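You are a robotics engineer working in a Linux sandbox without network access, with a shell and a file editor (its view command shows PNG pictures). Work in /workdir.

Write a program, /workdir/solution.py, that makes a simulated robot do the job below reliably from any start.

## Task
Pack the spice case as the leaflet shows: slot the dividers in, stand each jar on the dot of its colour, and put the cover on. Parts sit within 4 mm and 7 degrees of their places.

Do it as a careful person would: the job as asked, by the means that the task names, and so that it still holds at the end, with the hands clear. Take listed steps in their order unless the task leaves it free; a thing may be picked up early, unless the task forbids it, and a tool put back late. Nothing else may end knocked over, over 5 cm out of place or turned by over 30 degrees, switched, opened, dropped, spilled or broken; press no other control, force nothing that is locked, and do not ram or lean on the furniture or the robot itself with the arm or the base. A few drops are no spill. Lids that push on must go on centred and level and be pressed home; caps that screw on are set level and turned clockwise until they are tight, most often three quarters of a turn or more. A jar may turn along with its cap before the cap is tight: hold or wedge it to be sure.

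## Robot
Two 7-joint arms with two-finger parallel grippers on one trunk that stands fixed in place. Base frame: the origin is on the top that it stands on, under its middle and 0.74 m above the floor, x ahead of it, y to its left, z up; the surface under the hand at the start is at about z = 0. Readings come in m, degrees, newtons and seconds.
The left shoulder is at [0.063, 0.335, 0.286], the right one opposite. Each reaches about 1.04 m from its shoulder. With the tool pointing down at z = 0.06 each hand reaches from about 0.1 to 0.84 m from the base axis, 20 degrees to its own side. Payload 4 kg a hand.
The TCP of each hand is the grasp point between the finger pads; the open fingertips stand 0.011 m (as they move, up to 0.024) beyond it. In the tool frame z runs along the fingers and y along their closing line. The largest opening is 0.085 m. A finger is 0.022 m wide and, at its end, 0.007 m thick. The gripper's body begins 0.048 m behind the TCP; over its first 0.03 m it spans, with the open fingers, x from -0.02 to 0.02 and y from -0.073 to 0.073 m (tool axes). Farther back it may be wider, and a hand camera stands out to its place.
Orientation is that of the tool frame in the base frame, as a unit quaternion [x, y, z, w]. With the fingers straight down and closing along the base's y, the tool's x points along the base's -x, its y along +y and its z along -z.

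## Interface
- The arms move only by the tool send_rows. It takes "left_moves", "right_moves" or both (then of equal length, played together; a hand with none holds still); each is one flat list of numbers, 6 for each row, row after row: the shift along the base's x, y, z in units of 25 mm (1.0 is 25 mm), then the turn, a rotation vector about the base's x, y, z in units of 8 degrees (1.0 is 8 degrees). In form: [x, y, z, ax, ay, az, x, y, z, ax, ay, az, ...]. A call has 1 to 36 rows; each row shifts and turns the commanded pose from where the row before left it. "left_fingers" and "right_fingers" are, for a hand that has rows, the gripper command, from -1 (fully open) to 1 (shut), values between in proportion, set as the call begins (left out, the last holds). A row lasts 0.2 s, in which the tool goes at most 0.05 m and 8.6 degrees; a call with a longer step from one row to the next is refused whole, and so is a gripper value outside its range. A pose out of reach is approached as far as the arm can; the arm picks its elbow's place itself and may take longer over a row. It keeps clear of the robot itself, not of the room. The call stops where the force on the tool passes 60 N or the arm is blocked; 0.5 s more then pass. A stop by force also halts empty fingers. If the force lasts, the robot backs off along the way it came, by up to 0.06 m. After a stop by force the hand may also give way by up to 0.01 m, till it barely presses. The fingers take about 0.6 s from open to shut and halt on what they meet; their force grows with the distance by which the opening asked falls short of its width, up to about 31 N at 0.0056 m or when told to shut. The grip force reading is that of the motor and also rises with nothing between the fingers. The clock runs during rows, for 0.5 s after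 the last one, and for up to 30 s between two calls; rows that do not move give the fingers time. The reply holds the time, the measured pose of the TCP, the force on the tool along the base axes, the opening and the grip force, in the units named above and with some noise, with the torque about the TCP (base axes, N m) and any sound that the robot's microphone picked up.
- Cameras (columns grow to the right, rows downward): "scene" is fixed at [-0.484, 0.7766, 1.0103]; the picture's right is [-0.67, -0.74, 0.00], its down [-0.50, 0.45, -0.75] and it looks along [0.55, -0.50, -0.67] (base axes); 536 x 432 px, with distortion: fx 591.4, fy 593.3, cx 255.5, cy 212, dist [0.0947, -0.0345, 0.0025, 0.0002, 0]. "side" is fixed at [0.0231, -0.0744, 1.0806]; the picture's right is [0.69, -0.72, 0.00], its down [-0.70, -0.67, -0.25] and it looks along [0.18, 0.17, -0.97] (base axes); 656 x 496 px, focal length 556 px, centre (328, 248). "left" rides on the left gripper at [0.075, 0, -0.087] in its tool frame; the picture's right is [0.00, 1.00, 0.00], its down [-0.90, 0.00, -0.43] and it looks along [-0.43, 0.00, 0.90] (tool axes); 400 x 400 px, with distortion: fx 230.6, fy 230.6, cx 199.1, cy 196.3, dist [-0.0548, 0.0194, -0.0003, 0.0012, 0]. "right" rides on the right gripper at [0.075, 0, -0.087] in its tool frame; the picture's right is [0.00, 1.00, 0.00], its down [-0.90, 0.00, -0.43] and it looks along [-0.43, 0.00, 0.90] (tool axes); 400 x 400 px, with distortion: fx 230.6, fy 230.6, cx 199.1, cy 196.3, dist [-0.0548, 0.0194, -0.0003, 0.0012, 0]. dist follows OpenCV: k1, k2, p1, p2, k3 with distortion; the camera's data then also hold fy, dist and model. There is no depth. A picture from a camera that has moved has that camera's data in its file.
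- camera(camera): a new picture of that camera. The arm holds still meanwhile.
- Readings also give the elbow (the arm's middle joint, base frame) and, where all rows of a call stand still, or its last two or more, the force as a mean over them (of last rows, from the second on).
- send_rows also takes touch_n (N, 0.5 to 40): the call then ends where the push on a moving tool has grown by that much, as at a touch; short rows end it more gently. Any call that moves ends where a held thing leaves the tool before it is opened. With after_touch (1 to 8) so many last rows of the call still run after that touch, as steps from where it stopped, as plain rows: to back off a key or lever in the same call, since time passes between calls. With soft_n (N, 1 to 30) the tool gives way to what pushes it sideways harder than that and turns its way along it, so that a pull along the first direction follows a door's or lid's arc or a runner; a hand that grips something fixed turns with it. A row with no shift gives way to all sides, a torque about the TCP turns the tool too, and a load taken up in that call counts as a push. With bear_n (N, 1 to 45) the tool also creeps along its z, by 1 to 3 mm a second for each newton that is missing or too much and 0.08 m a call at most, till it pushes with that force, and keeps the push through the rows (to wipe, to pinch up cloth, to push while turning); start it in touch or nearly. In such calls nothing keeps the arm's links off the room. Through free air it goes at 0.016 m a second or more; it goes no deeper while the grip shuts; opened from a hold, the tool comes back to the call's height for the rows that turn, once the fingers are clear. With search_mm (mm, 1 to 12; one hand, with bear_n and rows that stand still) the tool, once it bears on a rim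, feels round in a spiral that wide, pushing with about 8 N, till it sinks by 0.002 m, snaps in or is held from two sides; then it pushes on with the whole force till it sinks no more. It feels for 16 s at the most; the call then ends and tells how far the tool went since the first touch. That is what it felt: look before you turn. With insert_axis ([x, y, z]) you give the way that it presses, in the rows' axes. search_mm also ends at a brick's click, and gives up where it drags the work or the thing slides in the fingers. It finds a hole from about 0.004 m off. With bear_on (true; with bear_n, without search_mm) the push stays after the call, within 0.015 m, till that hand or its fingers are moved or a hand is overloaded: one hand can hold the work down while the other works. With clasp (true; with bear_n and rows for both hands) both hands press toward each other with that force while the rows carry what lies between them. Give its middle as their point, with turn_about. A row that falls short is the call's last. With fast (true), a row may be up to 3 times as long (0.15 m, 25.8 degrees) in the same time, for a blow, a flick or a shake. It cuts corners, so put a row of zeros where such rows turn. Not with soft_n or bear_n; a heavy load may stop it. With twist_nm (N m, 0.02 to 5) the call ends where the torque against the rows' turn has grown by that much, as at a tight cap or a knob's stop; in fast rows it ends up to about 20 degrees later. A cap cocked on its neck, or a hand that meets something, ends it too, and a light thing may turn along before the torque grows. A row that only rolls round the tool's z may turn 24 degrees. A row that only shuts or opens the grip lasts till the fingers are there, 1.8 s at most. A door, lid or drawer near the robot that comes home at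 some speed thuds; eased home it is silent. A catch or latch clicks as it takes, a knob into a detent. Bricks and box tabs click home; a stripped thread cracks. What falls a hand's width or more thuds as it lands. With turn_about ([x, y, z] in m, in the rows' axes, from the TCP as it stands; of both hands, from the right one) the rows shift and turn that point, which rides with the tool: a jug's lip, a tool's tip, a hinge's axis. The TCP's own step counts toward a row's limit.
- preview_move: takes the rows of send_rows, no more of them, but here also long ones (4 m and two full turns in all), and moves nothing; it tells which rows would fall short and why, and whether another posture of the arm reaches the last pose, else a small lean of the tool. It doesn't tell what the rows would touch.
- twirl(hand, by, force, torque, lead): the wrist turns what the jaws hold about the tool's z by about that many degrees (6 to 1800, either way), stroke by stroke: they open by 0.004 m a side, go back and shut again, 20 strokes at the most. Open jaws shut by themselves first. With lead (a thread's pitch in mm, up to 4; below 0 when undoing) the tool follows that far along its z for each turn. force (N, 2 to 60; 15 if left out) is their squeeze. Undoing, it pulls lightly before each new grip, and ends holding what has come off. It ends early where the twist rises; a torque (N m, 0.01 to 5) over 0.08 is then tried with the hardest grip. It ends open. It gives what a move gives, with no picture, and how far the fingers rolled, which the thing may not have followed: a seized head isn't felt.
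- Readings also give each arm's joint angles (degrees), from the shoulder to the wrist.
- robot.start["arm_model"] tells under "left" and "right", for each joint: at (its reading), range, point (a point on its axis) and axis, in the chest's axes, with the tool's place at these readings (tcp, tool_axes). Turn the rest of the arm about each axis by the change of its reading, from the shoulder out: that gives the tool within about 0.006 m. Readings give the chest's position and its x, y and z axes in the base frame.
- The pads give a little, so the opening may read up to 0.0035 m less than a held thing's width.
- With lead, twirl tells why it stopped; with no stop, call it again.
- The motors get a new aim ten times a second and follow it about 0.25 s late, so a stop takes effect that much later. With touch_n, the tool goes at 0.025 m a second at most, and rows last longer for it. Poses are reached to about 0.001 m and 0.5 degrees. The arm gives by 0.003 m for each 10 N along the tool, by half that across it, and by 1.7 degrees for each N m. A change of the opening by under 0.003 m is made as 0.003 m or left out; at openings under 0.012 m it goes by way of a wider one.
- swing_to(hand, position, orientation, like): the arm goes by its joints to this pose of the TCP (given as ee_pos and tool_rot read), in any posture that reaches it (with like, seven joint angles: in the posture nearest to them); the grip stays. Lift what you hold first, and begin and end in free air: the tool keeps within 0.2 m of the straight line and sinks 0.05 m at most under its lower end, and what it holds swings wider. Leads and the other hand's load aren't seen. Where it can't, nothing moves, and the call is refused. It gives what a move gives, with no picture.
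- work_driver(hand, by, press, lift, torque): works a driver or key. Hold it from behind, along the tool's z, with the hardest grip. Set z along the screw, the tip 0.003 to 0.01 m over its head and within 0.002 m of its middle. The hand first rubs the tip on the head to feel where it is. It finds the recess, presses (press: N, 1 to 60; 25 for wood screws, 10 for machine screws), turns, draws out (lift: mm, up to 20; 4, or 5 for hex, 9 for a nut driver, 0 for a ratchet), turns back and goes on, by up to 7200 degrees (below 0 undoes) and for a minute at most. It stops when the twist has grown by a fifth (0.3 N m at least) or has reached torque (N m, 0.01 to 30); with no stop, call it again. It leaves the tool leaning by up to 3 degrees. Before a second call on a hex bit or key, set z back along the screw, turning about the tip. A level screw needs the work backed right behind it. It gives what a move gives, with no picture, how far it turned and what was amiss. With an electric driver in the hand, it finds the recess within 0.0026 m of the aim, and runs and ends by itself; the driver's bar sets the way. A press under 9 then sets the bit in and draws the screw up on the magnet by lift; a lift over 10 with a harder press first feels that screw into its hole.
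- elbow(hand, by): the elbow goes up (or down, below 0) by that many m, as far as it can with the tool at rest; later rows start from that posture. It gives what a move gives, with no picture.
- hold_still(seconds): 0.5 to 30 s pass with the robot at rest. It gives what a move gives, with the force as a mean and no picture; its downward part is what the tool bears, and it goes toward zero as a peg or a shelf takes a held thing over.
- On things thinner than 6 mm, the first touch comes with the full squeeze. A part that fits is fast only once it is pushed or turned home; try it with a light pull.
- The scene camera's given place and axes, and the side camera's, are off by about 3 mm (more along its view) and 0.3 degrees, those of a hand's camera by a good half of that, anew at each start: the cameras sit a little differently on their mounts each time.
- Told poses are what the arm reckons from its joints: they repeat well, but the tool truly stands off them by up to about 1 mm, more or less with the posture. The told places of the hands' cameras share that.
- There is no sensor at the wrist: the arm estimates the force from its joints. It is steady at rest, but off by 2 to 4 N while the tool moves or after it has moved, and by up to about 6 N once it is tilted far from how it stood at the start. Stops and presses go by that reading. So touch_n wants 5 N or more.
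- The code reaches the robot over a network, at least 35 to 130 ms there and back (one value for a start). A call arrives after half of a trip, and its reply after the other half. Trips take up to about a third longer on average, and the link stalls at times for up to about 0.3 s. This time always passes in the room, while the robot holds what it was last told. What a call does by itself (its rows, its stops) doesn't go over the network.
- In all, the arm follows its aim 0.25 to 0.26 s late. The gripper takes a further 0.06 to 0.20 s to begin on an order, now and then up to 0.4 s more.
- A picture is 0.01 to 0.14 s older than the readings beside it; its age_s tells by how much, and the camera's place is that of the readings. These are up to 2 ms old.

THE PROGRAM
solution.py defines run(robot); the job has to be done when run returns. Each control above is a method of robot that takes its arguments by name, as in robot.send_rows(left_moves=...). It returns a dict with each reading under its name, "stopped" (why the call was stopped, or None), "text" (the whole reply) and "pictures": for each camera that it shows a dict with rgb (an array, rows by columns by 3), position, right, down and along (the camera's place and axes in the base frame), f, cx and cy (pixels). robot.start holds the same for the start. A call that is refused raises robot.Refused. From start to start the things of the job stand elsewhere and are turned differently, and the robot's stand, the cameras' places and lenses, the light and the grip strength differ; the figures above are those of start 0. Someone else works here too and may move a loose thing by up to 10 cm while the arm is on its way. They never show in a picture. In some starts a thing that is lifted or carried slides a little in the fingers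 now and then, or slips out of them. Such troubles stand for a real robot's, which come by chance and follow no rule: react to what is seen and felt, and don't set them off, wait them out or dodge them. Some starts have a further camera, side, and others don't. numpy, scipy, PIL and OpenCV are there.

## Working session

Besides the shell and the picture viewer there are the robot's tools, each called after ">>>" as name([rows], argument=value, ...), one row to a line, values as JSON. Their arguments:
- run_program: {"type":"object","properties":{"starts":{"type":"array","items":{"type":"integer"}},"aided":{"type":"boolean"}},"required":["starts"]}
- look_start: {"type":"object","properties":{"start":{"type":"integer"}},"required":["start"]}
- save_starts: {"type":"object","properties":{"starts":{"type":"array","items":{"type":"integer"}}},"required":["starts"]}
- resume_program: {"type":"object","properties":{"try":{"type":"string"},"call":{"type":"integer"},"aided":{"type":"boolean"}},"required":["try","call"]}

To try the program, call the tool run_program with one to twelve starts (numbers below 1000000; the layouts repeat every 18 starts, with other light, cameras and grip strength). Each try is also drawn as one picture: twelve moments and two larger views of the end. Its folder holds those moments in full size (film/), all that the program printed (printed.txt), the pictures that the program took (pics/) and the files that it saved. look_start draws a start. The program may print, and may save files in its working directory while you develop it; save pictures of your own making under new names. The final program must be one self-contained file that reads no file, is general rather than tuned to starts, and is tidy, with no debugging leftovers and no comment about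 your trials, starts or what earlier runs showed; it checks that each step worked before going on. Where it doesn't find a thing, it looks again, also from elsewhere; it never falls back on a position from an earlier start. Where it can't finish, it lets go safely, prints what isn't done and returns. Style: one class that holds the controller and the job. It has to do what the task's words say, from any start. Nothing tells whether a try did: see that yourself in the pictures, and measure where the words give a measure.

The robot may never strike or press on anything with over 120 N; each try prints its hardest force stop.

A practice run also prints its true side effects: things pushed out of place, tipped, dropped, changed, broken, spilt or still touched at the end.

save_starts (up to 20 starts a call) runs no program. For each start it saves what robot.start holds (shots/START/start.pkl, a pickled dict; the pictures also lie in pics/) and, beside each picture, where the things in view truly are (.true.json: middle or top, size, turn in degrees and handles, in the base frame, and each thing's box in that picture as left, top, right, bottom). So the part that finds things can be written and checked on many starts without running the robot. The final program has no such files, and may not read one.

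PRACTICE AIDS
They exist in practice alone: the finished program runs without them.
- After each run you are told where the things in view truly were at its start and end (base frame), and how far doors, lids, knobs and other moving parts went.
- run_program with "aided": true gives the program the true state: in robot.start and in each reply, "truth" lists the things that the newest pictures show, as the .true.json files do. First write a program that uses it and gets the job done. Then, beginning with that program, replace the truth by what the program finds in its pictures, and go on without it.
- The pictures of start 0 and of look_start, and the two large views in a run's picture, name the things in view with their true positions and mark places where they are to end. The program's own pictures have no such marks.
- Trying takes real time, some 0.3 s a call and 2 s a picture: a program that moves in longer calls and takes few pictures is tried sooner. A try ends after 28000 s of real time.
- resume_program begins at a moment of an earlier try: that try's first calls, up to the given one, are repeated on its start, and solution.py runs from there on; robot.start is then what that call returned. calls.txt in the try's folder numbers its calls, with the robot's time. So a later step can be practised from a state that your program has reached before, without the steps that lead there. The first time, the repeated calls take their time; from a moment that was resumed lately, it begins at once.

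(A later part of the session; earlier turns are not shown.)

```bash
cd /workdir && ls && ls runs | tail -8 && cat dev/build.sh && cat dev/tail.py && cat dev/t44.py && wc -l src/*.py
```

```text
dev
pics
runs
shots
solution.py
src
src_v0
src_v1
src_v2
src_v3
src_v4
src_v5
src_v6
src_v7
start0
truth.txt
view
026_start3616
026_start3617
027_start181
027_start184
027_start186
027_start190
027_start193
027_start196
#!/bin/bash
cd /workdir; cat src/*.py > solution.py
if [ "$1" != final ]; then cat dev/tail.py >> solution.py; fi
python -m py_compile solution.py && wc -l solution.py; rm -rf __pycache__


# ============================== development logging (not part of the final program)
import resource, pickle, time, traceback
np.set_printoptions(precision=2, suppress=True, linewidth=200)


INJECT = ("mint", "pepper", "sumac", "cover")
KNOCK = ()
UPTO = 5


class Spy:
    def __init__(self, robot):
        self._r = robot; self.start = robot.start; self.Refused = robot.Refused; self.n = 0
        self.truth = robot.start.get("truth"); self.clock = 0; self.last = robot.start; self.log = None
    def __getattr__(self, name):
        f = getattr(self._r, name)
        def call(**k):
            self.n += 1
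            try:
                r = f(**k)
            except self.Refused as e:
                self.log("  REFUSED", name, str(e)[:200]); raise
            if r.get("truth") is not None: self.truth = r["truth"]
            if "clock" in r: self.clock = r["clock"]
            if "left_ee_pos" in r: self.last = r
            if k.get("bear_n"): self.log("  BEAR", [(h, r[h + "_ee_pos"], r[h + "_force"]) for h in HANDS if h + "_moves" in k], r["text"][:200].replace("\n", " "))
            if r.get("stopped"): self.log("  stop:", str(r["stopped"])[:110], "touch", k.get("touch_n"))
            if name == "preview_move" and "fall short" in r["text"]: self.log("  preview:", r["text"][:160])
            for line in r.get("text", "").split("\n"):
                if "sound" in line.lower() or "heard" in line.lower(): self.log("  SOUND", line[:150])
            return r
        return call


class Debug(Packer):
    def __init__(self, robot):
        self.file = open("log.txt", "w"); self.shots = []; self.t0 = time.time()
        robot = Spy(robot); robot.log = self.log
        super().__init__(robot)
        self.dropped = set(); self.dice = np.random.default_rng(int(abs(np.sum(robot.start["left_joint angles"])) * 10) + int(robot.start["pictures"].get("left", {"f": 1})["f"] * 100))
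    def follow(self, hand, poses, step=0.04, **o):
        if self.holds(hand) and self.load.name in INJECT and self.load.name not in self.dropped and len(poses) > 3:
            name = self.load.name; self.dropped.add(name)
            k = int(np.clip(self.dice.uniform(-0.1, 1.25) * len(poses), 0, len(poses)))
            if k: super().follow(hand, poses[:k], step, **o)
            self.log("INJECT", name, k, len(poses), self.tool[hand][:3, 3].round(3))
            self.fingers(hand, self.load.width + 0.008); self.fingers(hand, 0)
            return False
        return super().follow(hand, poses, step, **o)
    def pending(self):
        r = super().pending(); n = len(self.packed)
        if n in KNOCK and n not in self.dropped:
            self.dropped.add(n); tries = [(a, s) for a in CROSS for s in (-1, 1)]
            for i in self.dice.permutation(4):
                name, s = tries[i]; old = self.skew[name]; self.skew[name] = s * 0.5
                ways = [(h, p, st + unit(st) * 0.0045) for h, p, st in self.squarings(name)]; self.skew[name] = old
                self.log("KNOCK", name, s, len(ways))
                if self.push(name, ways): break
            r = super().pending()
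        return r
    def pushes(self, name):
        r = super().pushes(name); self.log("DRAG", name, len(r), r and (r[0][0], (r[0][1][:3, 3] * 1000).round(), (r[0][2] * 1000).round())); return r
    def log(self, *a):
        print("%3d %4.0f" % (self.robot.n, self.robot.clock), *a, file=self.file, flush=True)
    def true(self, name, pose):
        key = {"case": "spice case", "cover": "spice case cover", "rack": "divider board", "basket": "clothes basket", "tray": "jar board"}.get(name, "cross divider" if name in CROSS else name + " jar" if name in JARS else name)
        h = {"case": .025, "cover": .0375, "rack": .0125, "basket": .045, "tray": .0045}.get(name, .035 if name in JARS else .022)
        c = apply(pose, [(0, 0, h)])[0]
        ts = [t for t in self.robot.truth or [] if t["name"] == key]
        s = "(%.3f %.3f %.3f t%.0f y%.0f)" % (*c, angle(pose[:3, 2], UP), heading(pose[:3, 2 if name in JARS else 0]))
        if not ts: return s
        t = min(ts, key=lambda t: norm(c - t["centre"]))
        return s + " err %s tilt %s yaw %+.1f" % (((c - t["centre"]) * 1000).round(1), t["tilt"], 0 if name in JARS else (heading(pose[:3, 0]) - t["yaw"] + 90) % 180 - 90)
    def develop(self, hand, shot):
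        p = super().develop(hand, shot)
        st = {k: v for k, v in self.robot.last.items() if k not in ("pictures", "truth", "arm_model")}
        tag = "/".join(dict.fromkeys(f.name for f in traceback.extract_stack()[:-1] if f.name in ("survey", "search", "review", "take", "aim", "lower", "insert", "inspect", "set_down", "look_round", "hand_over", "push")))
        self.shots.append(dict(shot, hand=hand, name=tag, state=st, truth=self.robot.truth, call=self.robot.n, things=dict(self.things), packed=dict(self.packed), cells=dict(self.cells),
                               load=self.load and dict(vars(self.load))))
        p.index = len(self.shots) - 1
        return p
    def calibrate(self, hand, pictures):
        super().calibrate(hand, pictures)
        self.log("mount", hand, (self.mount[hand] - CAMERA_MOUNT)[:3, 3] * 1000, self.table[hand], len(pictures))
    def refine(self, name, pose, pictures):
        g = super().refine(name, pose, pictures)
        self.log("    refine", name, [p.index for p in pictures][:3], "q %.2f c %.2f n %d" % (g.quality, g.colour, g.seen), self.true(name, g.pose))
        return g
    def find(self, name, *a):
        r = super().find(name, *a); self.log("  find", name, r and self.true(name, self.things[name])); return r
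    def search(self, name):
        if name not in self.things: self.log("SEARCH", name)
        return super().search(name)
    def review(self, place, lost=None):
        self.log("REVIEW", lost, place.round(3)); super().review(place, lost)
        for t in self.robot.truth or []:
            if lost and lost.split()[-2:][0] in t["name"] or lost == "cover" and "cover" in t["name"]: self.log("  truth", t["name"], t["centre"], t["tilt"], t["yaw"])
    def hand_over(self):
        self.log("HANDOVER", self.load.name); r = super().hand_over(); self.log("  handover", r); return r
    def set_down(self, goal):
        self.log("SETDOWN", self.load.name); super().set_down(goal)
    def gripping(self):
        if self.load and self.width[self.load.hand] < 0.5 * self.load.width: self.log("SLIPPED", self.load.name, self.tool[self.load.hand][:3, 3].round(3))
        return super().gripping()
    def fence(self, side):
        r = super().fence(side); self.log("fence", round(r[0][1, 3] - side * 0.22, 3)); return r
    def check_square(self, name, pictures):
        super().check_square(name, pictures)
        if abs(self.skew[name]) > 2: self.log("ASKEW", name, round(self.skew[name], 1), self.true(name, self.things["case"] @ self.packed[name]))
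    def squarings(self, name):
        r = super().squarings(name); self.log("SQUARE", name, len(r), r and (r[0][0], (r[0][1][:3, 3] * 1000).round(), (r[0][2] * 1000).round())); return r
    def read_dots(self, p):
        r = super().read_dots(p); self.log("dots", r, {k: tuple(np.round(np.array(v) / CELL, 1)) for k, v in self.cells.items()}); return r
    def plan(self, name, goals=None):
        t = time.time(); p = super().plan(name, goals)
        if p:
            a = self.split(p.hand, self.things[name] @ p.grasp); b = self.split(p.hand, p.goal @ p.grasp) if goals is not None else a
            self.log("PLAN", name, p.hand, "cost %.2f lean %.0f/%.0f roll %.0f/%.0f w %.3f" % (p.cost, norm(a[0]), norm(b[0]), a[2], b[2], p.width), "goal", goals is not None and p.goal[:3, 3].round(3), "%.1fs" % (time.time() - t))
        else: self.log("NO PLAN", name, goals is not None and len(goals))
        return p
    def take(self, plan):
        r = super().take(plan); self.log("  take", r, "width", self.width[plan.hand], self.joints[plan.hand]); return r
    def travel(self, hand, goal):
        r = super().travel(hand, goal)
        if not r: self.log("  TRAVEL FAILED", hand, goal[:3, 3].round(3), self.tool[hand][:3, 3].round(3), self.joints[hand])
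        return r
    def fit(self, guesses, pictures, others):
        r = super().fit(guesses, pictures, others)
        if len(guesses) > 1 or self.load and guesses[0].name == self.load.name:
            for g in guesses: self.log("    fit", g.name, [p.index for p in pictures], "q %.2f n %d" % (g.quality, g.seen), "d", (g.change * g.spread * [1e3, 1e3, 1e3, 1, 1, 1]).round(1), self.true(g.name, g.pose))
        return r
    def watch(self, goal):
        w = self.watched; super().watch(goal)
        if w is None:
            o = OTHER[self.load.hand]; e = (self.tool[o] @ CAMERA_MOUNT)
            self.log("  watch", self.watched is not None, "slope %.0f off %.0f" % (angle(e[:3, 2], -UP) - 13.5, (heading(e[:3, 2]) - heading(self.tool[self.load.hand][:3, 1]) + 90) % 180 - 90), self.joints[o])
    def misfit(self, name, pose):
        r = super().misfit(name, pose)
        if r[0] < 0.03: self.log("  misfit", name, "side %.1f high %.1f turn %.1f" % (r[0] * 1000, r[1] * 1000, r[2]))
        return r
    def lower(self, goal, offset, touch):
        r = super().lower(goal, offset, touch); self.log("  lower", offset, touch, "OK" if r else "FAILED"); return r
    def swing_to(self, hand, pose):
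        j = self.joints[hand]; super().swing_to(hand, pose); self.log("  swing", hand, j, self.joints[hand])
    def run(self):
        global STEPS
        STEPS = STEPS[:UPTO]
        try:
            super().run()
        except Exception:
            self.log(traceback.format_exc()); print(traceback.format_exc()[-600:])
        finally:
            self.log("END", list(self.packed), "real %.0f cpu %.0f MB %d" % (time.time() - self.t0, time.process_time(), resource.getrusage(0).ru_maxrss // 1024), "pics", len(self.shots))
            pickle.dump(self.shots, open("shots.pkl", "wb"))


def run(robot):
    Debug(robot).run()
from off import *
sh=pickle.load(open('/workdir/runs/021_start132/shots.pkl','rb')); P=blank(); q=dev(P,sh[85]); restore(P,q)
P.fences=[(shift(0.3,s*(0.56+0.22),0.5),(0.6,0.2,0.5)) for s in (1,-1)]
print(P.tool['left'], P.elbow)
P.in_reach=lambda *a:True; P.follow=lambda h,p:print('GO',p[-1][:3,3]) or True
w=P.way
def way(h,g):
    r=w(h,g); print('way',g[:3,3],g[:3,2],bool(r)); return r
P.way=way
P.watch(P.best_place())
   190 src/a_head.py
   346 src/b_see.py
   246 src/c_find.py
   328 src/d_move.py
   674 src/e_job.py
  1784 total
```

```bash
cd /workdir && sed -n 1,420p src/e_job.py
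```

```text
    # ------------------------------------------------------------------ planning

    @staticmethod
    def fingertips(point, spin, lean, depth=0.0):
        """The frame of fingertips that come from a side and stand a depth past a point."""
        return shift(*point) @ turn(z=spin) @ turn(y=lean) @ shift(z=-depth) @ DOWN

    @staticmethod
    def grip(width, opening, tips, graze=0.0, righting=np.eye(4)):
        """A kind of grip: the width that the fingers close on, the opening to come in with, its tool poses,
        how far the fingers may stop short on what lies below, and how their closing moves the thing."""
        return SimpleNamespace(width=width, opening=opening, grasps=np.array(tips) @ shift(z=-fingertip(width)),
                               graze=graze, righting=righting)

    def kinds_of_grip(self, name):
        """A thing's grips in its frame: it is packed with the first; the second serves to pass it to the other hand."""
        def corner(lean):
            """How far the corner of a leaning finger lies below the middle of its tip."""
            return 0.011 * abs(np.sin(np.radians(lean)))

        if name == "cover":
            handle = [self.fingertips((0, 0, 0.052 + corner(lean)), spin, lean)
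                      for spin in (0, 180) for lean in (0, -10, 10, -20, 20)]
            return [self.grip(0.006, 0.03, handle)]
        if name in JARS:
            cap = [self.fingertips((0, 0, 0.0525 + 0.007 * np.cos(np.radians(lean)) + corner(lean)), spin, lean, 0.007)
                   for spin in range(0, 360, 15) for lean in (0, -12, 12, -20, 20, -28, 28, -36, 36, -48, 48, -60, 60)]
            body = [self.fingertips((0, 0, 0.02), spin, lean, 0.008 if abs(lean) < 140 else -0.002)
                    for spin in range(0, 360, 10) for lean in range(-180, 180, 15) if abs(lean) > 70]
            return [self.grip(0.036, 0.056, cap), self.grip(0.05, 0.07, body)]
        top = [self.fingertips((x, 0, 0.022 + corner(lean)), spin, lean)
               for x in ((0,) if name == LONG else (-0.022, 0.022)) for spin in (0, 180) for lean in range(-36, 37, 6)]
        faces = [turn(z=end) @ self.fingertips((HALF_LENGTH[name] - 0.016, 0, 0.022), 0, lean) @ turn(z=spin)
                 for end in (0, 180) for spin in (0, 180) for lean in range(-15, 200, 15)]
        return [self.grip(0.003, 0.024, top), self.grip(0.003, 0.02, faces)]

    def edge_grips(self, name, roll):
        """The grips across the long edges of a divider that is rolled from upright until it lies flat or nearly so."""
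        grips, tilt = [], round(roll % 180 - 90)
        for slant in {0, tilt} if abs(tilt) < 35 else (0,):
            sine, cosine = abs(np.sin(np.radians(slant))), np.cos(np.radians(slant))
            facing = turn(x=slant + 90 * np.sign(roll))
            tips = [shift(s * (HALF_LENGTH[name] - inset), 0, 0.022) @ facing
                    @ self.fingertips((0, 0, 0), spin, 0, 0.022 * sine + 0.003)
                    for s in (-1, 1) for inset in (0.006, 0.013, 0.022, 0.034, 0.046) for spin in (0, 180)]
            width = 0.044 * cosine + 0.003 * sine
            grips.append(self.grip(width, width + 0.011, tips, graze=0.0045 * (abs(tilt - slant) < 10)))
        return grips

    def righting_grips(self, name, roll):
        """The grips from above that stand a leaning divider upright as they close."""
        if not 8 < abs(roll) < 55:
            return []
        sine, cosine, end = np.sin(np.radians(roll)), np.cos(np.radians(roll)), HALF_LENGTH[name] - 0.02
        righting = turn(x=roll) @ shift(y=0.044 * sine - 0.007 * sine / cosine)
        tips = [righting @ self.fingertips((x, 0, 0.044 * cosine - 0.014), spin, lean)
                for x in np.linspace(-end, end, 9) for spin in (0, 180) for lean in (0, -12, 12)]
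        return [self.grip(0.003, 0.012 + 0.014 * abs(sine) / cosine, tips, righting=righting)]

    def grips_for(self, name, goals):
        """The kinds of grip that can take a thing, as it rests, to the goals or, with none, up for the other hand."""
        pose, (packing, *others) = self.things[name], self.grips[name]
        roll = np.degrees(np.arctan2(-pose[2, 1], pose[2, 2]))
        if goals is None:
            return [packing, *others] + (self.edge_grips(name, roll) if name in DIVIDERS else [])
        if goals[0][2, 2] < 0.3:
            return others
        return [packing] * bool(pose[2, 2] > 0.3) + (self.righting_grips(name, roll) if name in DIVIDERS else [])

    def places(self, name):
        """The poses at which a thing sits in the case."""
        if name in JARS:
            place, turns = shift(*self.cells[name], FLOOR), range(0, 360, 15)
        elif name in CROSS:
            place, turns = shift((CROSS.index(name) - 0.5) * CELL, 0, FLOOR), (90, -90)
        else:
            place, turns = shift(z=FLOOR if name == LONG else COVER_SEAT), (0, 180)
        return np.array([self.things["case"] @ place @ turn(z=z) for z in turns])

    def free_places(self, name, blocked):
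        """Poses on bare table or board to which a jar or the cover can be moved, well away from some points."""
        pose = self.things[name]
        if pose[2, 2] > 0.3:
            stance = turn(z=heading(pose[:3, 0]))
        else:
            levelling = turn(*swing(pose[:3, 2], unit(pose[:3, 2] * (1, 1, 0))))
            stance = shift(z=0.025) @ levelling @ shift(*-middle(pose)) @ pose
        spots = np.array(list(itertools.product(np.arange(0.14, 0.5, 0.015), np.arange(-0.5, 0.5, 0.015), [0])))
        outlines = spots[:, None] + apply(stance, self.load_balls(name, np.eye(4))[::3, :3]) * (1.1, 1.1, 0)
        pictures = self.overview + self.first_overview
        bare = np.max([np.max([self.evidence([p], look, outlines) for p in pictures], 0).mean(1)
                       for look in ("table", "grey")], 0)
        room = self.gap(outlines + 0.02 * UP, self.obstacles(name, "tray")).min(1)
        away = KDTree(blocked[:, :2]).query(outlines[..., :2])[0].min(1)
        reach = np.min([norm(spots[:, :2] - self.shoulder[hand][:2], axis=1) for hand in HANDS], 0)
        costs = (excess(0.9 - bare, 0.15) + excess(0.05 - room, 0.025) + excess(0.07 - away, 0.025)
                 + excess(np.abs(reach - 0.38) - 0.08, 0.07)
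                 + 5 * norm(spots - pose[:3, 3], axis=1) + 3 * norm(spots - self.things["case"][:3, 3], axis=1))
        chosen = []
        for i in np.argsort(costs):
            new = all(norm(spots[i] - spot) > 0.05 for spot in chosen)
            if new and len(chosen) < 4 and room[i] > 0.02 and bare[i] > 0.5:
                chosen.append(spots[i])
        return [shift(*spot) @ turn(z=z) @ stance for spot in chosen for z in range(0, 360 if name in JARS else 1, 20)]

    def crowding(self, name, poses, stations, margin):
        """A cost for a hand that comes close to other things at its stations (distance back, opening)."""
        solids = self.obstacles(name)
        room = np.min([self.clearance(poses @ shift(z=-back), self.hand_balls(opening), solids)
                       for back, opening in stations], 0)
        rear = np.array([ball for ball in self.hand_balls(OPEN) if ball[2] < -0.09])
        low = excess(CRUISE - self.clearance(poses, rear, []), 0.03)
        return np.where(room > 0.001, 3 * excess(margin - room, margin), np.inf) + low

    def reluctance(self, poses):
        """A cost for tool poses like those that have been tried in vain; none is tried more than twice."""
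        tries = np.zeros(len(poses))
        for miss in self.missed:
            tries += ((norm(poses[:, :3, 3] - miss[:3, 3], axis=1) < 0.008) & (angle(poses[:, :3, 2], miss[:3, 2]) < 10)
                      & (np.abs(poses[:, :3, 1] @ miss[:3, 1]) > 0.95))
        return np.where(tries < 2, 2 * tries, np.inf)

    def put_costs(self, hand, name, starts, grasps, goals, width):
        """The cost of carrying a thing from tool poses with their grasps (rows) to each of the goals (columns)."""
        puts = goals[None] @ grasps[:, None]
        costs = np.maximum(self.strain(hand, puts), self.strain(hand, shift(z=0.09) @ puts))
        costs += np.abs(self.split(hand, puts)[2] - self.split(hand, starts)[2][:, None]) / 300
        # The other hand has to watch from the side, which a wrist that leans its way would block.
        costs += 0.3 * puts[..., 0, 1] ** 2 + excess(SIDE[hand] * puts[..., 1, 2] - 0.25, 0.25)
        usable = np.isfinite(costs)
        if usable.any():
            stations = ((0, width + 0.009), (0.05, width + 0.009), (0.09, OPEN))
            costs[usable] += self.crowding(name, puts[usable], stations, 0.008)
        return costs

    def options(self, name, goals=None):
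        """The ways of taking a thing to one of the goals or, with none, up for the other hand; best first."""
        pose, options = self.things[name], []
        for grip in self.grips_for(name, goals):
            grasps = grip.grasps[(pose @ grip.grasps)[:, 2, 2] < -0.6]
            if not len(grasps):
                continue
            picks = pose @ grasps
            ends = None if goals is None else np.array(goals) @ inv(grip.righting)
            stations = ((grip.graze, grip.width), (grip.graze, grip.opening), (0.035, OPEN), (0.09, OPEN))
            common = self.crowding(name, picks, stations, 0.015)
            common += (angle(picks[:, :3, 2], -UP) / 25) ** 2 + self.reluctance(picks)
            for hand in HANDS:
                costs = (common + np.maximum(self.strain(hand, picks), self.strain(hand, picks @ shift(z=-0.09)))
                         + 2 * norm(picks[:, :2, 3] - self.shoulder[hand][:2], axis=1)
                         + excess(-SIDE[hand] * picks[:, 1, 3] - 0.15, 0.1)
                         + np.abs(self.split(hand, picks)[2] - self.roll(hand)) / 720)
                usable = np.flatnonzero(np.isfinite(costs))
                if not len(usable):
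                    continue
                if goals is None:
                    rest = [[self.handing_costs(name, inv(grasp), grip.width).min()] for grasp in grasps[usable]]
                else:
                    rest = self.put_costs(hand, name, picks[usable], grasps[usable], ends, grip.width)
                options += [SimpleNamespace(**vars(grip), name=name, hand=hand, grasp=grasps[i],
                                            goal=None if goals is None else ends[np.argmin(row)],
                                            cost=costs[i] + min(row))
                            for i, row in zip(usable, rest) if np.isfinite(min(row))]
        return sorted(options, key=lambda option: option.cost)

    def handing_costs(self, name, held, width):
        """For each packing grasp, a cost for coming close to the hand in whose tool frame the thing is held."""
        grip, holder = self.grips[name][0], self.hand_solids(np.eye(4), width + 0.012)
        room = np.inf
        for back, opening in ((0, grip.opening), (0.035, OPEN)):
            balls = self.hand_balls(opening)
            centres = apply(held @ grip.grasps @ shift(z=-back), balls[:, :3])
            room = np.minimum(room, (self.gap(centres, holder) - balls[:, 3]).min(1))
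        between = angle((held @ grip.grasps)[:, :3, 2], UP)
        return np.where(room > 0.006, excess(0.025 - room, 0.015) + excess(between - 100, 50), np.inf)

    def meetings(self, hand, name, held, width):
        """Tool poses at which a hand can offer a thing, each with a plan for the other hand to take it; best first."""
        def awkwardness(hand, poses):
            lean = angle(poses[..., :3, 2], -UP)
            return self.strain(hand, poses) + excess(lean - 45, 20) + excess(0.4 + SIDE[hand] * poses[..., 1, 2], 0.4)

        taker, grip, places = OTHER[hand], self.grips[name][0], self.places(name)
        costs = self.handing_costs(name, held, width) + (angle(grip.grasps[:, :3, 2], -UP) / 25) ** 2
        costs += self.put_costs(taker, name, places[0] @ grip.grasps, grip.grasps, places, grip.width).min(1)
        chosen = np.argsort(costs)[:min(30, np.isfinite(costs).sum())]
        offers = np.array([shift(x, y, 0.2) @ turn(z=SIDE[hand] * 90 + z) @ turn(y=lean) @ turn(z=spin) @ DOWN
                           for x in (0.3, 0.4) for y in (-0.1, 0, 0.1) for z in range(-60, 61, 20)
                           for lean in (20, 35, 50, 65, 80) for spin in range(0, 360, 20)])
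        takes = (offers @ held)[:, None] @ grip.grasps[chosen]
        costs = (costs[chosen] + awkwardness(hand, offers)[:, None]
                 + np.maximum(awkwardness(taker, takes), awkwardness(taker, takes @ shift(z=-0.09))))
        cheapest = np.argsort(costs, axis=None)[:min(300, np.isfinite(costs).sum())]
        found, balls, solids = [], self.hand_balls(OPEN), self.obstacles(name)
        for i, j in zip(*np.unravel_index(cheapest, costs.shape)):
            new = not any(near(offers[i], offer, 0.05, 25) for offer, _ in found)
            if new and len(found) < 6 and self.clearance([offers[i], takes[i, j]], balls, solids).min() > 0.03:
                plan = SimpleNamespace(**vars(grip), name=name, hand=taker, grasp=grip.grasps[chosen[j]])
                found.append((offers[i], plan))
        return found

    def lift(self, name, pick, balls):
        """The shift that raises a thing; outside the case it steps aside from what overhangs it."""
        steps = [shift(z=0.05)] + [shift(*point) for point in circle(0.025, 0.05, count=8)]
        rises = np.array([shift(z=z) for z in (-0.015, 0, 0.03, 0.06)])
        room = [self.clearance(rises @ step @ pick, balls, self.obstacles(name)).min() for step in steps]
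        return steps[0 if room[0] > 0.006 or self.over_case(name, 0) else np.argmax(room)]

    def plan(self, name, goals=None):
        """The best option for which there is a route that the arm can follow."""
        failed = []
        for plan in self.options(name, goals):
            hand, pick = plan.hand, self.things[name] @ plan.grasp
            if len(failed) == 12 or any(h == hand and near(pick, pose, 0.03, 16) for h, pose in failed):
                continue
            failed.append((hand, pick))
            self.park(OTHER[hand])
            loaded = np.vstack([self.hand_balls(plan.width), self.load_balls(name, inv(plan.grasp))])
            plan.lift = self.lift(name, pick, loaded)
            there = self.way(hand, pick @ shift(z=-0.09))
            if goals is None:
                if (there and self.meetings(hand, name, inv(plan.grasp), plan.width)
                        and self.in_reach(hand, [*there, pick, plan.lift @ pick])):
                    return plan
                continue
            put = plan.goal @ plan.grasp
            across = self.route(hand, plan.lift @ pick, shift(z=0.08) @ put, self.split(hand, pick)[2], loaded,
                                self.obstacles(name) + self.arm_solids(OTHER[hand]))
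            if there and across and self.in_reach(hand, [*there, pick, *across, put]):
                return plan
        return None

    def clearing(self, name):
        """A plan that moves aside a jar or the cover: one close to a thing or its place, or the thing itself."""
        outline = self.load_balls(name, np.eye(4))[::3, :3]
        points = np.vstack([apply(self.things[name], outline), apply(self.places(name)[0], outline)])
        gaps = {other: 0.02 if other == name else self.gap(points, self.solids({other: pose})).min()
                for other, pose in self.things.items() if other in (*JARS, "cover")}
        for other in sorted(gaps, key=lambda other: (self.cleared[other, name], gaps[other])):
            goals = self.free_places(other, points) if gaps[other] < 0.07 and self.cleared[other, name] < 3 else []
            plan = goals and self.plan(other, goals)
            if plan:
                self.cleared[other, name] += 1
                return plan
        return None

    def pushes(self, name):
        """Ways to push a fallen divider by an edge to where it is easier to take, best first.

        Each is a hand, a tool pose with the shut fingers beside that edge, and a shift.
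        """
        pose, solids, found = self.things[name], self.obstacles(name), []
        outline = apply(pose, self.load_balls(name, np.eye(4))[:, :3]) + 0.003 * UP
        lowest = apply(pose, self.sides(name))[..., 2].min()
        for (a, b), slant in itertools.product(apply(pose, self.sides(name)), (0, -30, 30)):
            inward = unit((a + b - 2 * apply(pose, [(0, 0, 0.022)])[0]) * (-1, -1, 0))
            way = turn(z=slant)[:3, :3] @ inward
            tips, common = [], []
            for t, spin, lean in itertools.product((0.5, 0.35, 0.65, 0.15, 0.85), range(0, 360, 45), (0, -15, 15)):
                x, y, z = a + t * (b - a) - 0.017 * inward
                # Fingers that reach down to its lowest corner still catch it if it slides flat.
                for level in (lowest, z)[:1 + (z > lowest + 0.003)]:
                    tips.append(self.fingertips((x, y, level - 0.003), heading(inward) + spin, lean))
                    common.append(3 * abs(t - 0.5) + abs(lean) / 15 + abs(slant) / 30 + (level > lowest))
            starts = self.grip(0, 0, tips).grasps
            common = common + self.reluctance(starts)
            for reach in (0.02, 0.04, 0.06):
                step = (reach + 0.008) * way
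                lines = np.array([shift(*t * step) @ starts for t in np.linspace(0, 1, round(reach / 0.01) + 1)])
                crowded = np.max([self.crowding(name, poses, ((0.007, 0), (0.05, 0)), 0.005) for poses in lines], 0)
                costs = np.array([common + crowded + self.strain(hand, lines).max(0) + 2 * norm(a - self.shoulder[hand])
                                  for hand in HANDS])
                if np.isfinite(costs.min()):
                    i, j = np.unravel_index(costs.argmin(), costs.shape)
                    self.things[name] = shift(*reach * way) @ pose
                    taking = min([option.cost for option in self.options(name)] + [12])
                    swept = outline + np.linspace(0 * way, reach * way, 30)[:, None]
                    blocked = (self.gap(swept, solids) < -0.0007).any(0).mean()
                    found.append((costs.min() + taking + 40 * blocked + 20 * reach, HANDS[i], starts[j], step))
            self.things[name] = pose
        return [each[1:] for each in sorted(found, key=lambda each: each[0])]

    def squarings(self, name):
        """Ways to push a cross divider square from a cell that it cuts into, best first, in the form of pushes."""
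        place, skew, found = self.places(name)[0], self.skew[name], []
        reach = 0.047 * np.tan(np.radians(abs(skew))) + 0.004
        for end, spin, lean in itertools.product((-1, 1), (0, 180), (0, -15, 15)):
            side = np.sign(end * skew)
            tips = self.fingertips((end * 0.036, side * (0.008 + reach), 0.0395), spin, lean)
            starts = place @ self.grip(0, 0, [tips]).grasps
            common = self.crowding(name, starts, ((0, 0), (0.05, 0)), 0.005) + abs(lean) / 15
            for hand in HANDS:
                cost = (common + self.strain(hand, starts))[0] + 2 * norm(place[:3, 3] - self.shoulder[hand])
                if np.isfinite(cost):
                    found.append((cost, hand, starts[0], -side * reach * place[:3, 1]))
        return [each[1:] for each in sorted(found, key=lambda each: each[0])]

    # ------------------------------------------------------------------ handling

    def back_off(self, hand, distance=0.09):
        """Draws a hand back along its fingers and opens it; a watching hand that is in its way makes room."""
        goal = self.tool[hand] @ shift(z=-distance)
        if not self.follow(hand, [goal], step=0.02) and self.watched is not None:
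            self.park(OTHER[hand])
            self.travel(hand, goal)
        self.fingers(hand, OPEN)

    def take(self, plan):
        """Closes a hand on a thing, looking at it twice on the way in; tells whether it has it."""
        hand, name = plan.hand, plan.name
        for back in (0.09, 0.035):
            before = self.things[name]
            station = before @ plan.grasp @ shift(z=-back)
            if not (self.travel(hand, station) if back == 0.09 else self.follow(hand, [station], step=0.015)):
                return False
            picture = self.look(hand)
            alone = self.refine(name, before, [picture])
            seen = alone.quality >= 0.5 and (name not in JARS or alone.colour >= 0.3)
            if not seen or not self.alike(name, before, alone.pose, 0.012, 15):
                self.back_off(hand, 0.09 - back)
                return False
            self.sources[name] = [picture, *self.sources[name]]
            pose = self.refine(name, before, self.sources[name]).pose
            self.things[name] = pose if self.alike(name, before, pose, 0.012, 15) else alone.pose
        pick = self.things[name] @ plan.grasp
        self.fingers(hand, plan.opening)
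        if self.settle(hand, pick @ shift(z=-0.028)) and self.settle(hand, pick):
            self.fingers(hand, 0)
            if abs(self.width[hand] - plan.width) < 0.0012 + 0.06 * plan.width:
                self.load = SimpleNamespace(hand=hand, name=name, width=plan.width,
                                            grip=inv(plan.grasp) @ plan.righting,
                                            origin=self.things.pop(name) @ plan.righting)
                return True
            self.fingers(hand, plan.opening)
        self.missed.append(pick)
        self.back_off(hand)
        return False

    def pick(self, plan):
        """Takes a thing and lifts it; tells whether it is held."""
        if not self.take(plan):
            self.review(middle(self.things[plan.name]), lost=plan.name)
            return False
        self.follow(plan.hand, [shift(z=0.02) @ self.tool[plan.hand], plan.lift @ self.tool[plan.hand]], step=0.01)
        return self.gripping()

    def gripping(self):
        """Whether the load is still between the fingers; if it has slipped out, it is looked for."""
        if self.load and self.width[self.load.hand] < 0.5 * self.load.width:
            load, self.load = self.load, None
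            place = middle(self.tool[load.hand] @ load.grip)
            self.robot.hold_still(seconds=3)
            self.follow(load.hand, [shift(z=0.04) @ self.tool[load.hand]])
            self.fingers(load.hand, OPEN)
            self.review(place, lost=load.name)
        return self.load is not None

    def release(self):
        load, self.load = self.load, None
        self.things[load.name], self.sources[load.name] = self.tool[load.hand] @ load.grip, []
        self.fingers(load.hand, load.width + 0.009)
        self.back_off(load.hand)

    def push(self, name, ways):
        """Pushes a divider in the first way that an arm can and looks at it again; tells whether that was tried."""
        for hand, start, step in ways[:6]:
            self.park(OTHER[hand])
            path = self.way(hand, shift(z=0.07) @ start)
            if path and self.in_reach(hand, [*path, start, shift(*step) @ start]) and self.follow(hand, path):
                self.missed.append(start)
                self.fingers(hand, 0)
                self.follow(hand, [shift(z=-0.002) @ start], step=0.003, touch_n=6)
                if near(self.tool[hand], start, 0.012, 5):
                    self.follow(hand, [shift(*step) @ self.tool[hand]], step=0.003, touch_n=12)
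                end = self.tool[hand]
                self.follow(hand, [shift(*-0.003 * unit(step)) @ end, shift(z=0.09) @ end], step=0.02)
                self.fingers(hand, OPEN)
                self.review(middle(self.things.get(name, self.things["case"])) + step, lost=name)
                return True
        return False

    def hand_over(self):
        """Passes the load to the other hand, which takes it the way it is packed; tells whether that hand has it."""
        load = self.load
        hand, name = load.hand, load.name
        for offer, plan in self.meetings(hand, name, load.grip, load.width):
            self.park(plan.hand)
            path = self.way(hand, offer)
            arrived = path and self.in_reach(hand, path) and self.follow(hand, path)
            if not self.gripping():
                return False
            if not arrived or not self.sight(with_case=False)[0]:
                continue
            self.load, self.things[name], self.sources[name] = None, self.tool[hand] @ load.grip, [self.look(hand)]
            pick = self.things[name] @ plan.grasp
            path = self.way(plan.hand, pick @ shift(z=-0.09))
            if path and self.in_reach(plan.hand, [*path, pick]) and self.take(plan):
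                self.load.origin = None
                self.fingers(hand, load.width + 0.016)
                self.back_off(hand)
                self.park(hand)
                return self.gripping()
            self.load = load
            del self.things[name]
        self.park(OTHER[hand])
        self.set_down(load.origin)
        return False

    def pictures(self, hand):
        """What a hand's camera shows, and the other's if it is watching."""
        return [self.look(hand)] + ([self.look(OTHER[hand])] if self.watched is not None else [])

    def sight(self, with_case=True):
        """Measures the load in the fingers and the case together; tells for each whether it was seen."""
        load, pictures = self.load, self.pictures(self.load.hand)
        tool, best = pictures[0].tool, None
        for scale in (1, 3):
            rocking = 0.4 if load.width < 0.01 else 1.5 if load.name in JARS else 5
            spread = (0.003 * scale, 0.0003, 0.003 * scale, rocking, 3.5 * scale, 0.3)
            guesses = [self.guess(load.name, tool @ load.grip, spread, tool @ shift(z=0.015))]
```

```bash
cd /workdir && sed -n 420,680p src/e_job.py; cat dev/off.py
```

```text
            guesses = [self.guess(load.name, tool @ load.grip, spread, tool @ shift(z=0.015))]
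            guesses += [self.loose_guess("case", self.things["case"], 0.7)] * with_case
            self.fit(guesses, pictures, self.others(*(guess.name for guess in guesses)))
            if not best or guesses[0].quality > best[0].quality:
                best = guesses
            if best[0].quality > 0.62:
                break
        seen = [guess.quality > 0.45 for guess in best]
        if seen[0]:
            load.grip = inv(tool) @ best[0].pose
        if with_case and seen[1]:
            self.things["case"] = best[1].pose
        return seen

    def load_costs(self, goals):
        """The cost of taking the load to each of the goals."""
        load = self.load
        return self.put_costs(load.hand, load.name, self.tool[load.hand][None], inv(load.grip)[None],
                              goals, load.width)[0]

    def best_place(self):
        """The load's place in the case that suits the hand best, or None if it can reach none."""
        load, places = self.load, self.places(self.load.name)
        costs = self.load_costs(places)
        costs -= 2 * np.array([near(self.tool[load.hand], place @ inv(load.grip), 0.2, 8) for place in places])
        return places[costs.argmin()] if np.isfinite(costs.min()) else None

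    def hover(self, goal):
        """The tool's pose when the load is just above all that is in the case."""
        top = CAPS if set(JARS) & set(self.packed) else RIM
        return shift(z=top + 0.008 - goal[2, 3]) @ goal @ inv(self.load.grip)

    def watch(self, goal):
        """Has the free hand look at the load and the case from the side, clear of the other hand's way down and up."""
        load = self.load
        if self.watched is None:
            put = goal @ inv(load.grip)
            corners = rectangle(0.0875, 0.059, RIM) + rectangle(0.0875, 0.059, 0)
            points = np.vstack([apply(self.tool[load.hand], self.load_balls(load.name, load.grip)[::4, :3]),
                                apply(self.things["case"], corners)])
            across, descent = heading(put[:3, 1]), put @ inv(self.tool[load.hand])
            keep_off = [(descent @ pose, size) for pose, size in self.arm_solids(load.hand)]
            keep_off += self.hand_solids(put @ shift(z=-0.09), OPEN)
            if self.go_to_view(OTHER[load.hand], points, (0.28, 0.32, 0.38), (55, 45, 35, 65),
                               lambda bearing: 2 * np.sin(np.radians(bearing - across)) ** 2, keep_off):
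                self.watched = self.tool[load.hand]

    def aim(self):
        """Brings the load over its place until the pictures show it there; returns that place, or None."""
        hand = self.load.hand
        for _ in range(6):
            goal = self.best_place()
            if goal is None:
                break
            if self.watched is not None and not near(self.watched, self.hover(goal), 0.02, 12):
                self.park(OTHER[hand])
            arrived = self.travel(hand, self.hover(goal))
            if arrived and self.gripping():
                self.watch(goal)
                load_seen, case_seen = self.sight()
            if not self.gripping():
                break
            if not arrived or not load_seen:
                self.park(OTHER[hand])
                if not arrived:
                    self.park(hand)
            elif not case_seen:
                self.review(middle(self.things["case"]), lost="case")
                self.search("case")
            elif self.best_place() is not None and near(self.tool[hand], self.hover(self.best_place()), 0.005, 3):
                return self.best_place()
        return None

    def misfit(self, name, pose):
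        """How a pose differs from the thing's place in the case: sideways, in height and in angle."""
        places = self.places(name)
        error = inv(places[np.argmax(places[:, :3, 0] @ pose[:3, 0])]) @ pose
        off = middle(error) - middle(np.eye(4))
        if name in DIVIDERS and off[2] < 0.04:
            # Between the walls its ends and bottom are hidden, and it has no play along its length.
            off *= (0.4, 1, 0.5 if off[2] < 0.01 else 1)
        elif name in JARS and off[2] < 0.01:
            # In its cell a jar's bottom is hidden, and it can only stand on the floor.
            off *= (1, 1, 0.6)
        return norm(off[:2]), off[2], angle(error[:3, 2], UP) if name in JARS else norm(rotvec(error))

    def lower(self, goal, offset, touch):
        """Lowers the load from above its place, first just past the rim and then home; tells whether it got there."""
        load = self.load
        aside = shift(*offset * unit(np.cross(self.tool[load.hand][:3, 1], UP)))
        if not self.settle(load.hand, aside @ shift(z=RIM + 0.004 - goal[2, 3]) @ goal @ inv(load.grip)):
            return False
        for height in (0,) if load.name in JARS else (RIM - 0.01 - goal[2, 3], 0):
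            self.follow(load.hand, [aside @ shift(z=height - 0.001) @ goal @ inv(load.grip)], step=0.003, touch_n=touch)
            if self.width[load.hand] < 0.5 * load.width or not all(self.sight()):
                return False
            sideways, high, turned = self.misfit(load.name, self.tool[load.hand] @ load.grip)
            if sideways > 0.0035 or high > height + 0.0025 or turned > 3:
                return False
            places = self.places(load.name)
            goal, aside = places[np.argmax(places[:, :3, 0] @ goal[:3, 0])], np.eye(4)
        return True

    def insert(self):
        """Puts the load in its place; where it catches, it is lifted and tried again a little to one side."""
        hand, name = self.load.hand, self.load.name
        for offset, touch in ((0, 7), (0, 9), (0.0012, 9), (-0.0012, 9), (0.0024, 12), (-0.0024, 12)):
            goal = self.aim()
            if goal is None:
                break
            above = self.hover(goal)[2, 3]
            if self.lower(goal, offset, touch):
                self.release()
                self.inspect(name, self.pictures(hand))
                break
            self.follow(hand, [shift(z=max(above - self.tool[hand][2, 3], 0)) @ self.tool[hand]], step=0.01)
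            if not self.gripping():
                break
        if self.watched is not None:
            self.park(OTHER[hand])
        if self.load:
            self.set_down(None if name in JARS else self.load.origin)

    def inspect(self, name, pictures):
        """Measures a thing that has been let go together with the case; what seems amiss gets a second look."""
        place = middle(self.things[name])
        for again in (False, True):
            if again:
                pictures = self.look_round(place, 0.3, 3)
            guesses = [self.loose_guess(each, self.things[each], 0.6) for each in (name, "case")]
            if pictures and min(g.quality for g in self.fit(guesses, pictures, self.others(name, "case"))) > 0.45:
                self.things.update({guess.name: guess.pose for guess in guesses})
                self.sources[name] = pictures
                if self.in_place(name) or again:
                    return
        self.review(place, lost=name)

    def set_down(self, goal):
        """Sets the load down at a pose or, with none, upright on a free spot, and looks where it has come to rest."""
        load = self.load
        if goal is None:
            self.things[load.name] = self.places(load.name)[0]
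            goals = np.array(self.free_places(load.name, self.things["case"][None, :3, 3]) or [self.things[load.name]])
            del self.things[load.name]
            goal = goals[self.load_costs(goals).argmin()]
        self.travel(load.hand, shift(z=0.04) @ goal @ inv(load.grip))
        if self.gripping():
            self.sight(with_case=False)
            for offset in (0, 0.001, -0.001, 0.002, -0.002):
                put = goal @ shift(y=offset) @ inv(load.grip)
                self.settle(load.hand, shift(z=0.02) @ put)
                self.follow(load.hand, [shift(z=-0.002) @ put], step=0.003, touch_n=7)
                if not self.in_slot(load.name, goal) or near(self.tool[load.hand], put, 0.005, 5):
                    break
            self.release()
            self.review(middle(goal))

    # ------------------------------------------------------------------ the job

    def in_place(self, name):
        """Whether a thing is packed; one that has been seen in its place counts as a part of the case from then on."""
        if name in self.things:
            sideways, high, turned = self.misfit(name, self.things[name])
            if sideways < 0.0035 and abs(high) < 0.003 and turned < 5:
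                del self.things[name]
                self.packed[name] = inv(self.things["case"]) @ self.places(name)[0]
                self.shapes["case"] = self.case_shape()
        return name in self.packed

    def pending(self):
        """What is left of the first step that is not done."""
        steps = ([name for name in step if not self.in_place(name)] for step in STEPS)
        return next(filter(None, steps), None)

    def over_case(self, name, margin):
        """Whether a thing's middle is within a margin of the case's outline."""
        return (np.abs(middle(inv(self.things["case"]) @ self.things[name])[:2]) - margin < (0.0875, 0.059)).all()

    def effort(self, name):
        """Which thing comes first: one that lies on the case, then the one that is easiest to pack."""
        if name not in self.things:
            return np.inf
        if self.over_case(name, 0.02):
            return -1
        options = self.options(name, self.places(name))
        return options[0].cost if options else 1000

    def straighten(self, name):
        """Pushes an askew cross divider square, or takes out a jar that is in the way; tells whether that was tried."""
        wedged = any(self.over_case(jar, 0.02) and self.things[jar][2, 2] < 0.98 for jar in JARS if jar in self.things)
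        if abs(self.skew[name]) < 4.5 or wedged or self.cleared[name, name] > 4:
            return False
        if self.push(name, self.squarings(name)):
            self.cleared[name, name] += 1
            return True
        for jar in set(JARS) & set(self.packed):
            x, y, _ = middle(inv(self.places(name)[0]) @ self.places(jar)[0])
            if abs(y) < CELL and np.sign(x * y) * self.skew[name] > 6:
                self.cleared[name, name] += 1
                self.things[jar] = self.things["case"] @ self.packed.pop(jar)
                self.shapes["case"] = self.case_shape()
                goals = self.free_places(jar, self.things["case"][None, :3, 3])
                if goals and (plan := self.plan(jar, goals)) and self.pick(plan):
                    self.set_down(plan.goal)
                return True
        return False

    def advance(self, names):
        """Packs one of the things, directly or by way of the other hand, or else clears the way to one."""
        names = sorted(names, key=self.effort)
        self.search(names[0])
        names = [name for name in names if name in self.things]
        for name in names:
            plan = self.plan(name, self.places(name))
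            if plan or name != "cover" and self.things[name][2, 2] < 0.9 and (plan := self.plan(name)):
                if self.pick(plan) and (plan.goal is not None or self.hand_over()):
                    self.insert()
                return
        for name in names:
            sunk = self.over_case(name, 0) and middle(self.things[name])[2] < RIM - 0.01
            fallen = name in DIVIDERS and not self.in_slot(name, self.things[name])
            if fallen and not sunk and self.push(name, self.pushes(name)):
                return
            plan = self.clearing(name) or name != "cover" and self.plan(name)
            if plan:
                if self.pick(plan):
                    if plan.goal is not None:
                        self.set_down(plan.goal)
                    elif self.hand_over():
                        self.insert()
                return
        raise RuntimeError(f"no hand can take the {names[0]}")

    def run(self):
        try:
            self.survey()
            tries = Counter()
            while names := self.pending():
                tries[len(self.packed)] += 1
                if tries[len(self.packed)] > 12:
                    raise RuntimeError(f"the {names[0]} does not go into its place")
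                if not any(self.straighten(name) for name in CROSS):
                    self.advance(names)
            print("The case is packed.")
        except (RuntimeError, self.robot.Refused) as reason:
            left = [name for step in STEPS for name in step if name not in self.packed]
            print(f"Stopped: {reason}. Not packed: {', '.join(left)}.")
            if self.load:
                self.set_down(self.load.origin)
        for hand in HANDS:
            self.park(hand)


def run(robot):
    Packer(robot).run()
import pickle,cv2,numpy as np,sys,glob,time,os
sys.path.insert(0,'/workdir/dev')
np.set_printoptions(precision=2,suppress=True,linewidth=200)
src=''.join(open(f).read() for f in sorted(glob.glob('/workdir/src/*.py')))
exec(compile(src,'core','exec'))
from mont import mont
class Fake:
    Refused=ValueError
    def __init__(s,n=0): s.start=pickle.load(open(f'/workdir/shots/{n}/start.pkl','rb'))
def blank(n=0): return Packer(Fake(n))
def dev(P,p):
    P.note(p['state'])
    q=P.develop(p['hand'],p); q.raw=p; q.name=p['name']; return q
def truth(p):
    out={};tilt={};k=0
    for t in p['truth'] or []:
        n=t['name']; c=np.array(t['centre'])
        if n=='spice case': key,h='case',.025
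        elif n=='spice case cover': key,h='cover',.0375
        elif n=='long divider': key,h=n,.022
        elif n=='cross divider': key,h=CROSS[k],.022; k+=1
        elif 'leaflet' in n: out['leaflet']=shift(c[0]-0.0965,c[1],0); tilt['leaflet']=0; continue
        elif n.endswith(' jar'): key,h=n[:-4],.035
        else: continue
        out[key]=shift(*c)@turn(z=t['yaw'])@shift(z=-h); tilt[key]=t['tilt']
    return out,tilt
def undist(p):
    K=np.array([[p['f'],0,p['cx']-.5],[0,p['f'],p['cy']-.5],[0,0,1]])
    return cv2.undistort(np.ascontiguousarray(p['rgb'][:,:,::-1]),K,np.array(p['dist']))
def draw(P,q,poses,scale=2,crop=None,gamma=0.8,others=None):
    im=cv2.resize((255*(undist(q.raw)/255.)**gamma).astype(np.uint8),None,fx=scale,fy=scale,interpolation=cv2.INTER_CUBIC)
    for n,T in poses.items():
        pts,_=P.outline(n,T,q,{k:v for k,v in {**(others or {}),**poses}.items() if k!=n})
        if len(pts)==0: continue
        for u in P.project(q,pts)[0]:
            cv2.circle(im,tuple(np.round(((u+.5)*scale-.5)*16).astype(int)),16,(255,255,0) if n!='case' else (0,255,0),-1,cv2.LINE_AA,4)
    if crop is not None:
        c=P.project(q,np.array([crop[0]]))[0][0]; r=crop[1]
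        c=np.clip(c,r,400-r); a=np.round((c-r)*scale).astype(int); im=im[a[1]:a[1]+int(2*r*scale),a[0]:a[0]+int(2*r*scale)]
    return np.ascontiguousarray(im[::-1,::-1])
RUNS=['006_start0','007_start19','007_start20','007_start22','007_start24','007_start27','007_start28']
def load(s,cal=True,upto=120):
    sh=pickle.load(open(f'/workdir/runs/{s}/shots.pkl','rb'))[:upto]; P=blank(); qs=[dev(P,p) for p in sh]
    if cal:
        for h in HANDS: P.calibrate(h,[q for q in qs if q.hand==h and q.name=='survey'])
    return P,qs
def restore(P,q):
    r=q.raw; P.things=dict(r['things']); P.packed=dict(r['packed']); P.cells=dict(r['cells']); P.load=r['load'] and SimpleNamespace(**r['load']); P.shapes['case']=P.case_shape(); P.note(r['state'])
```

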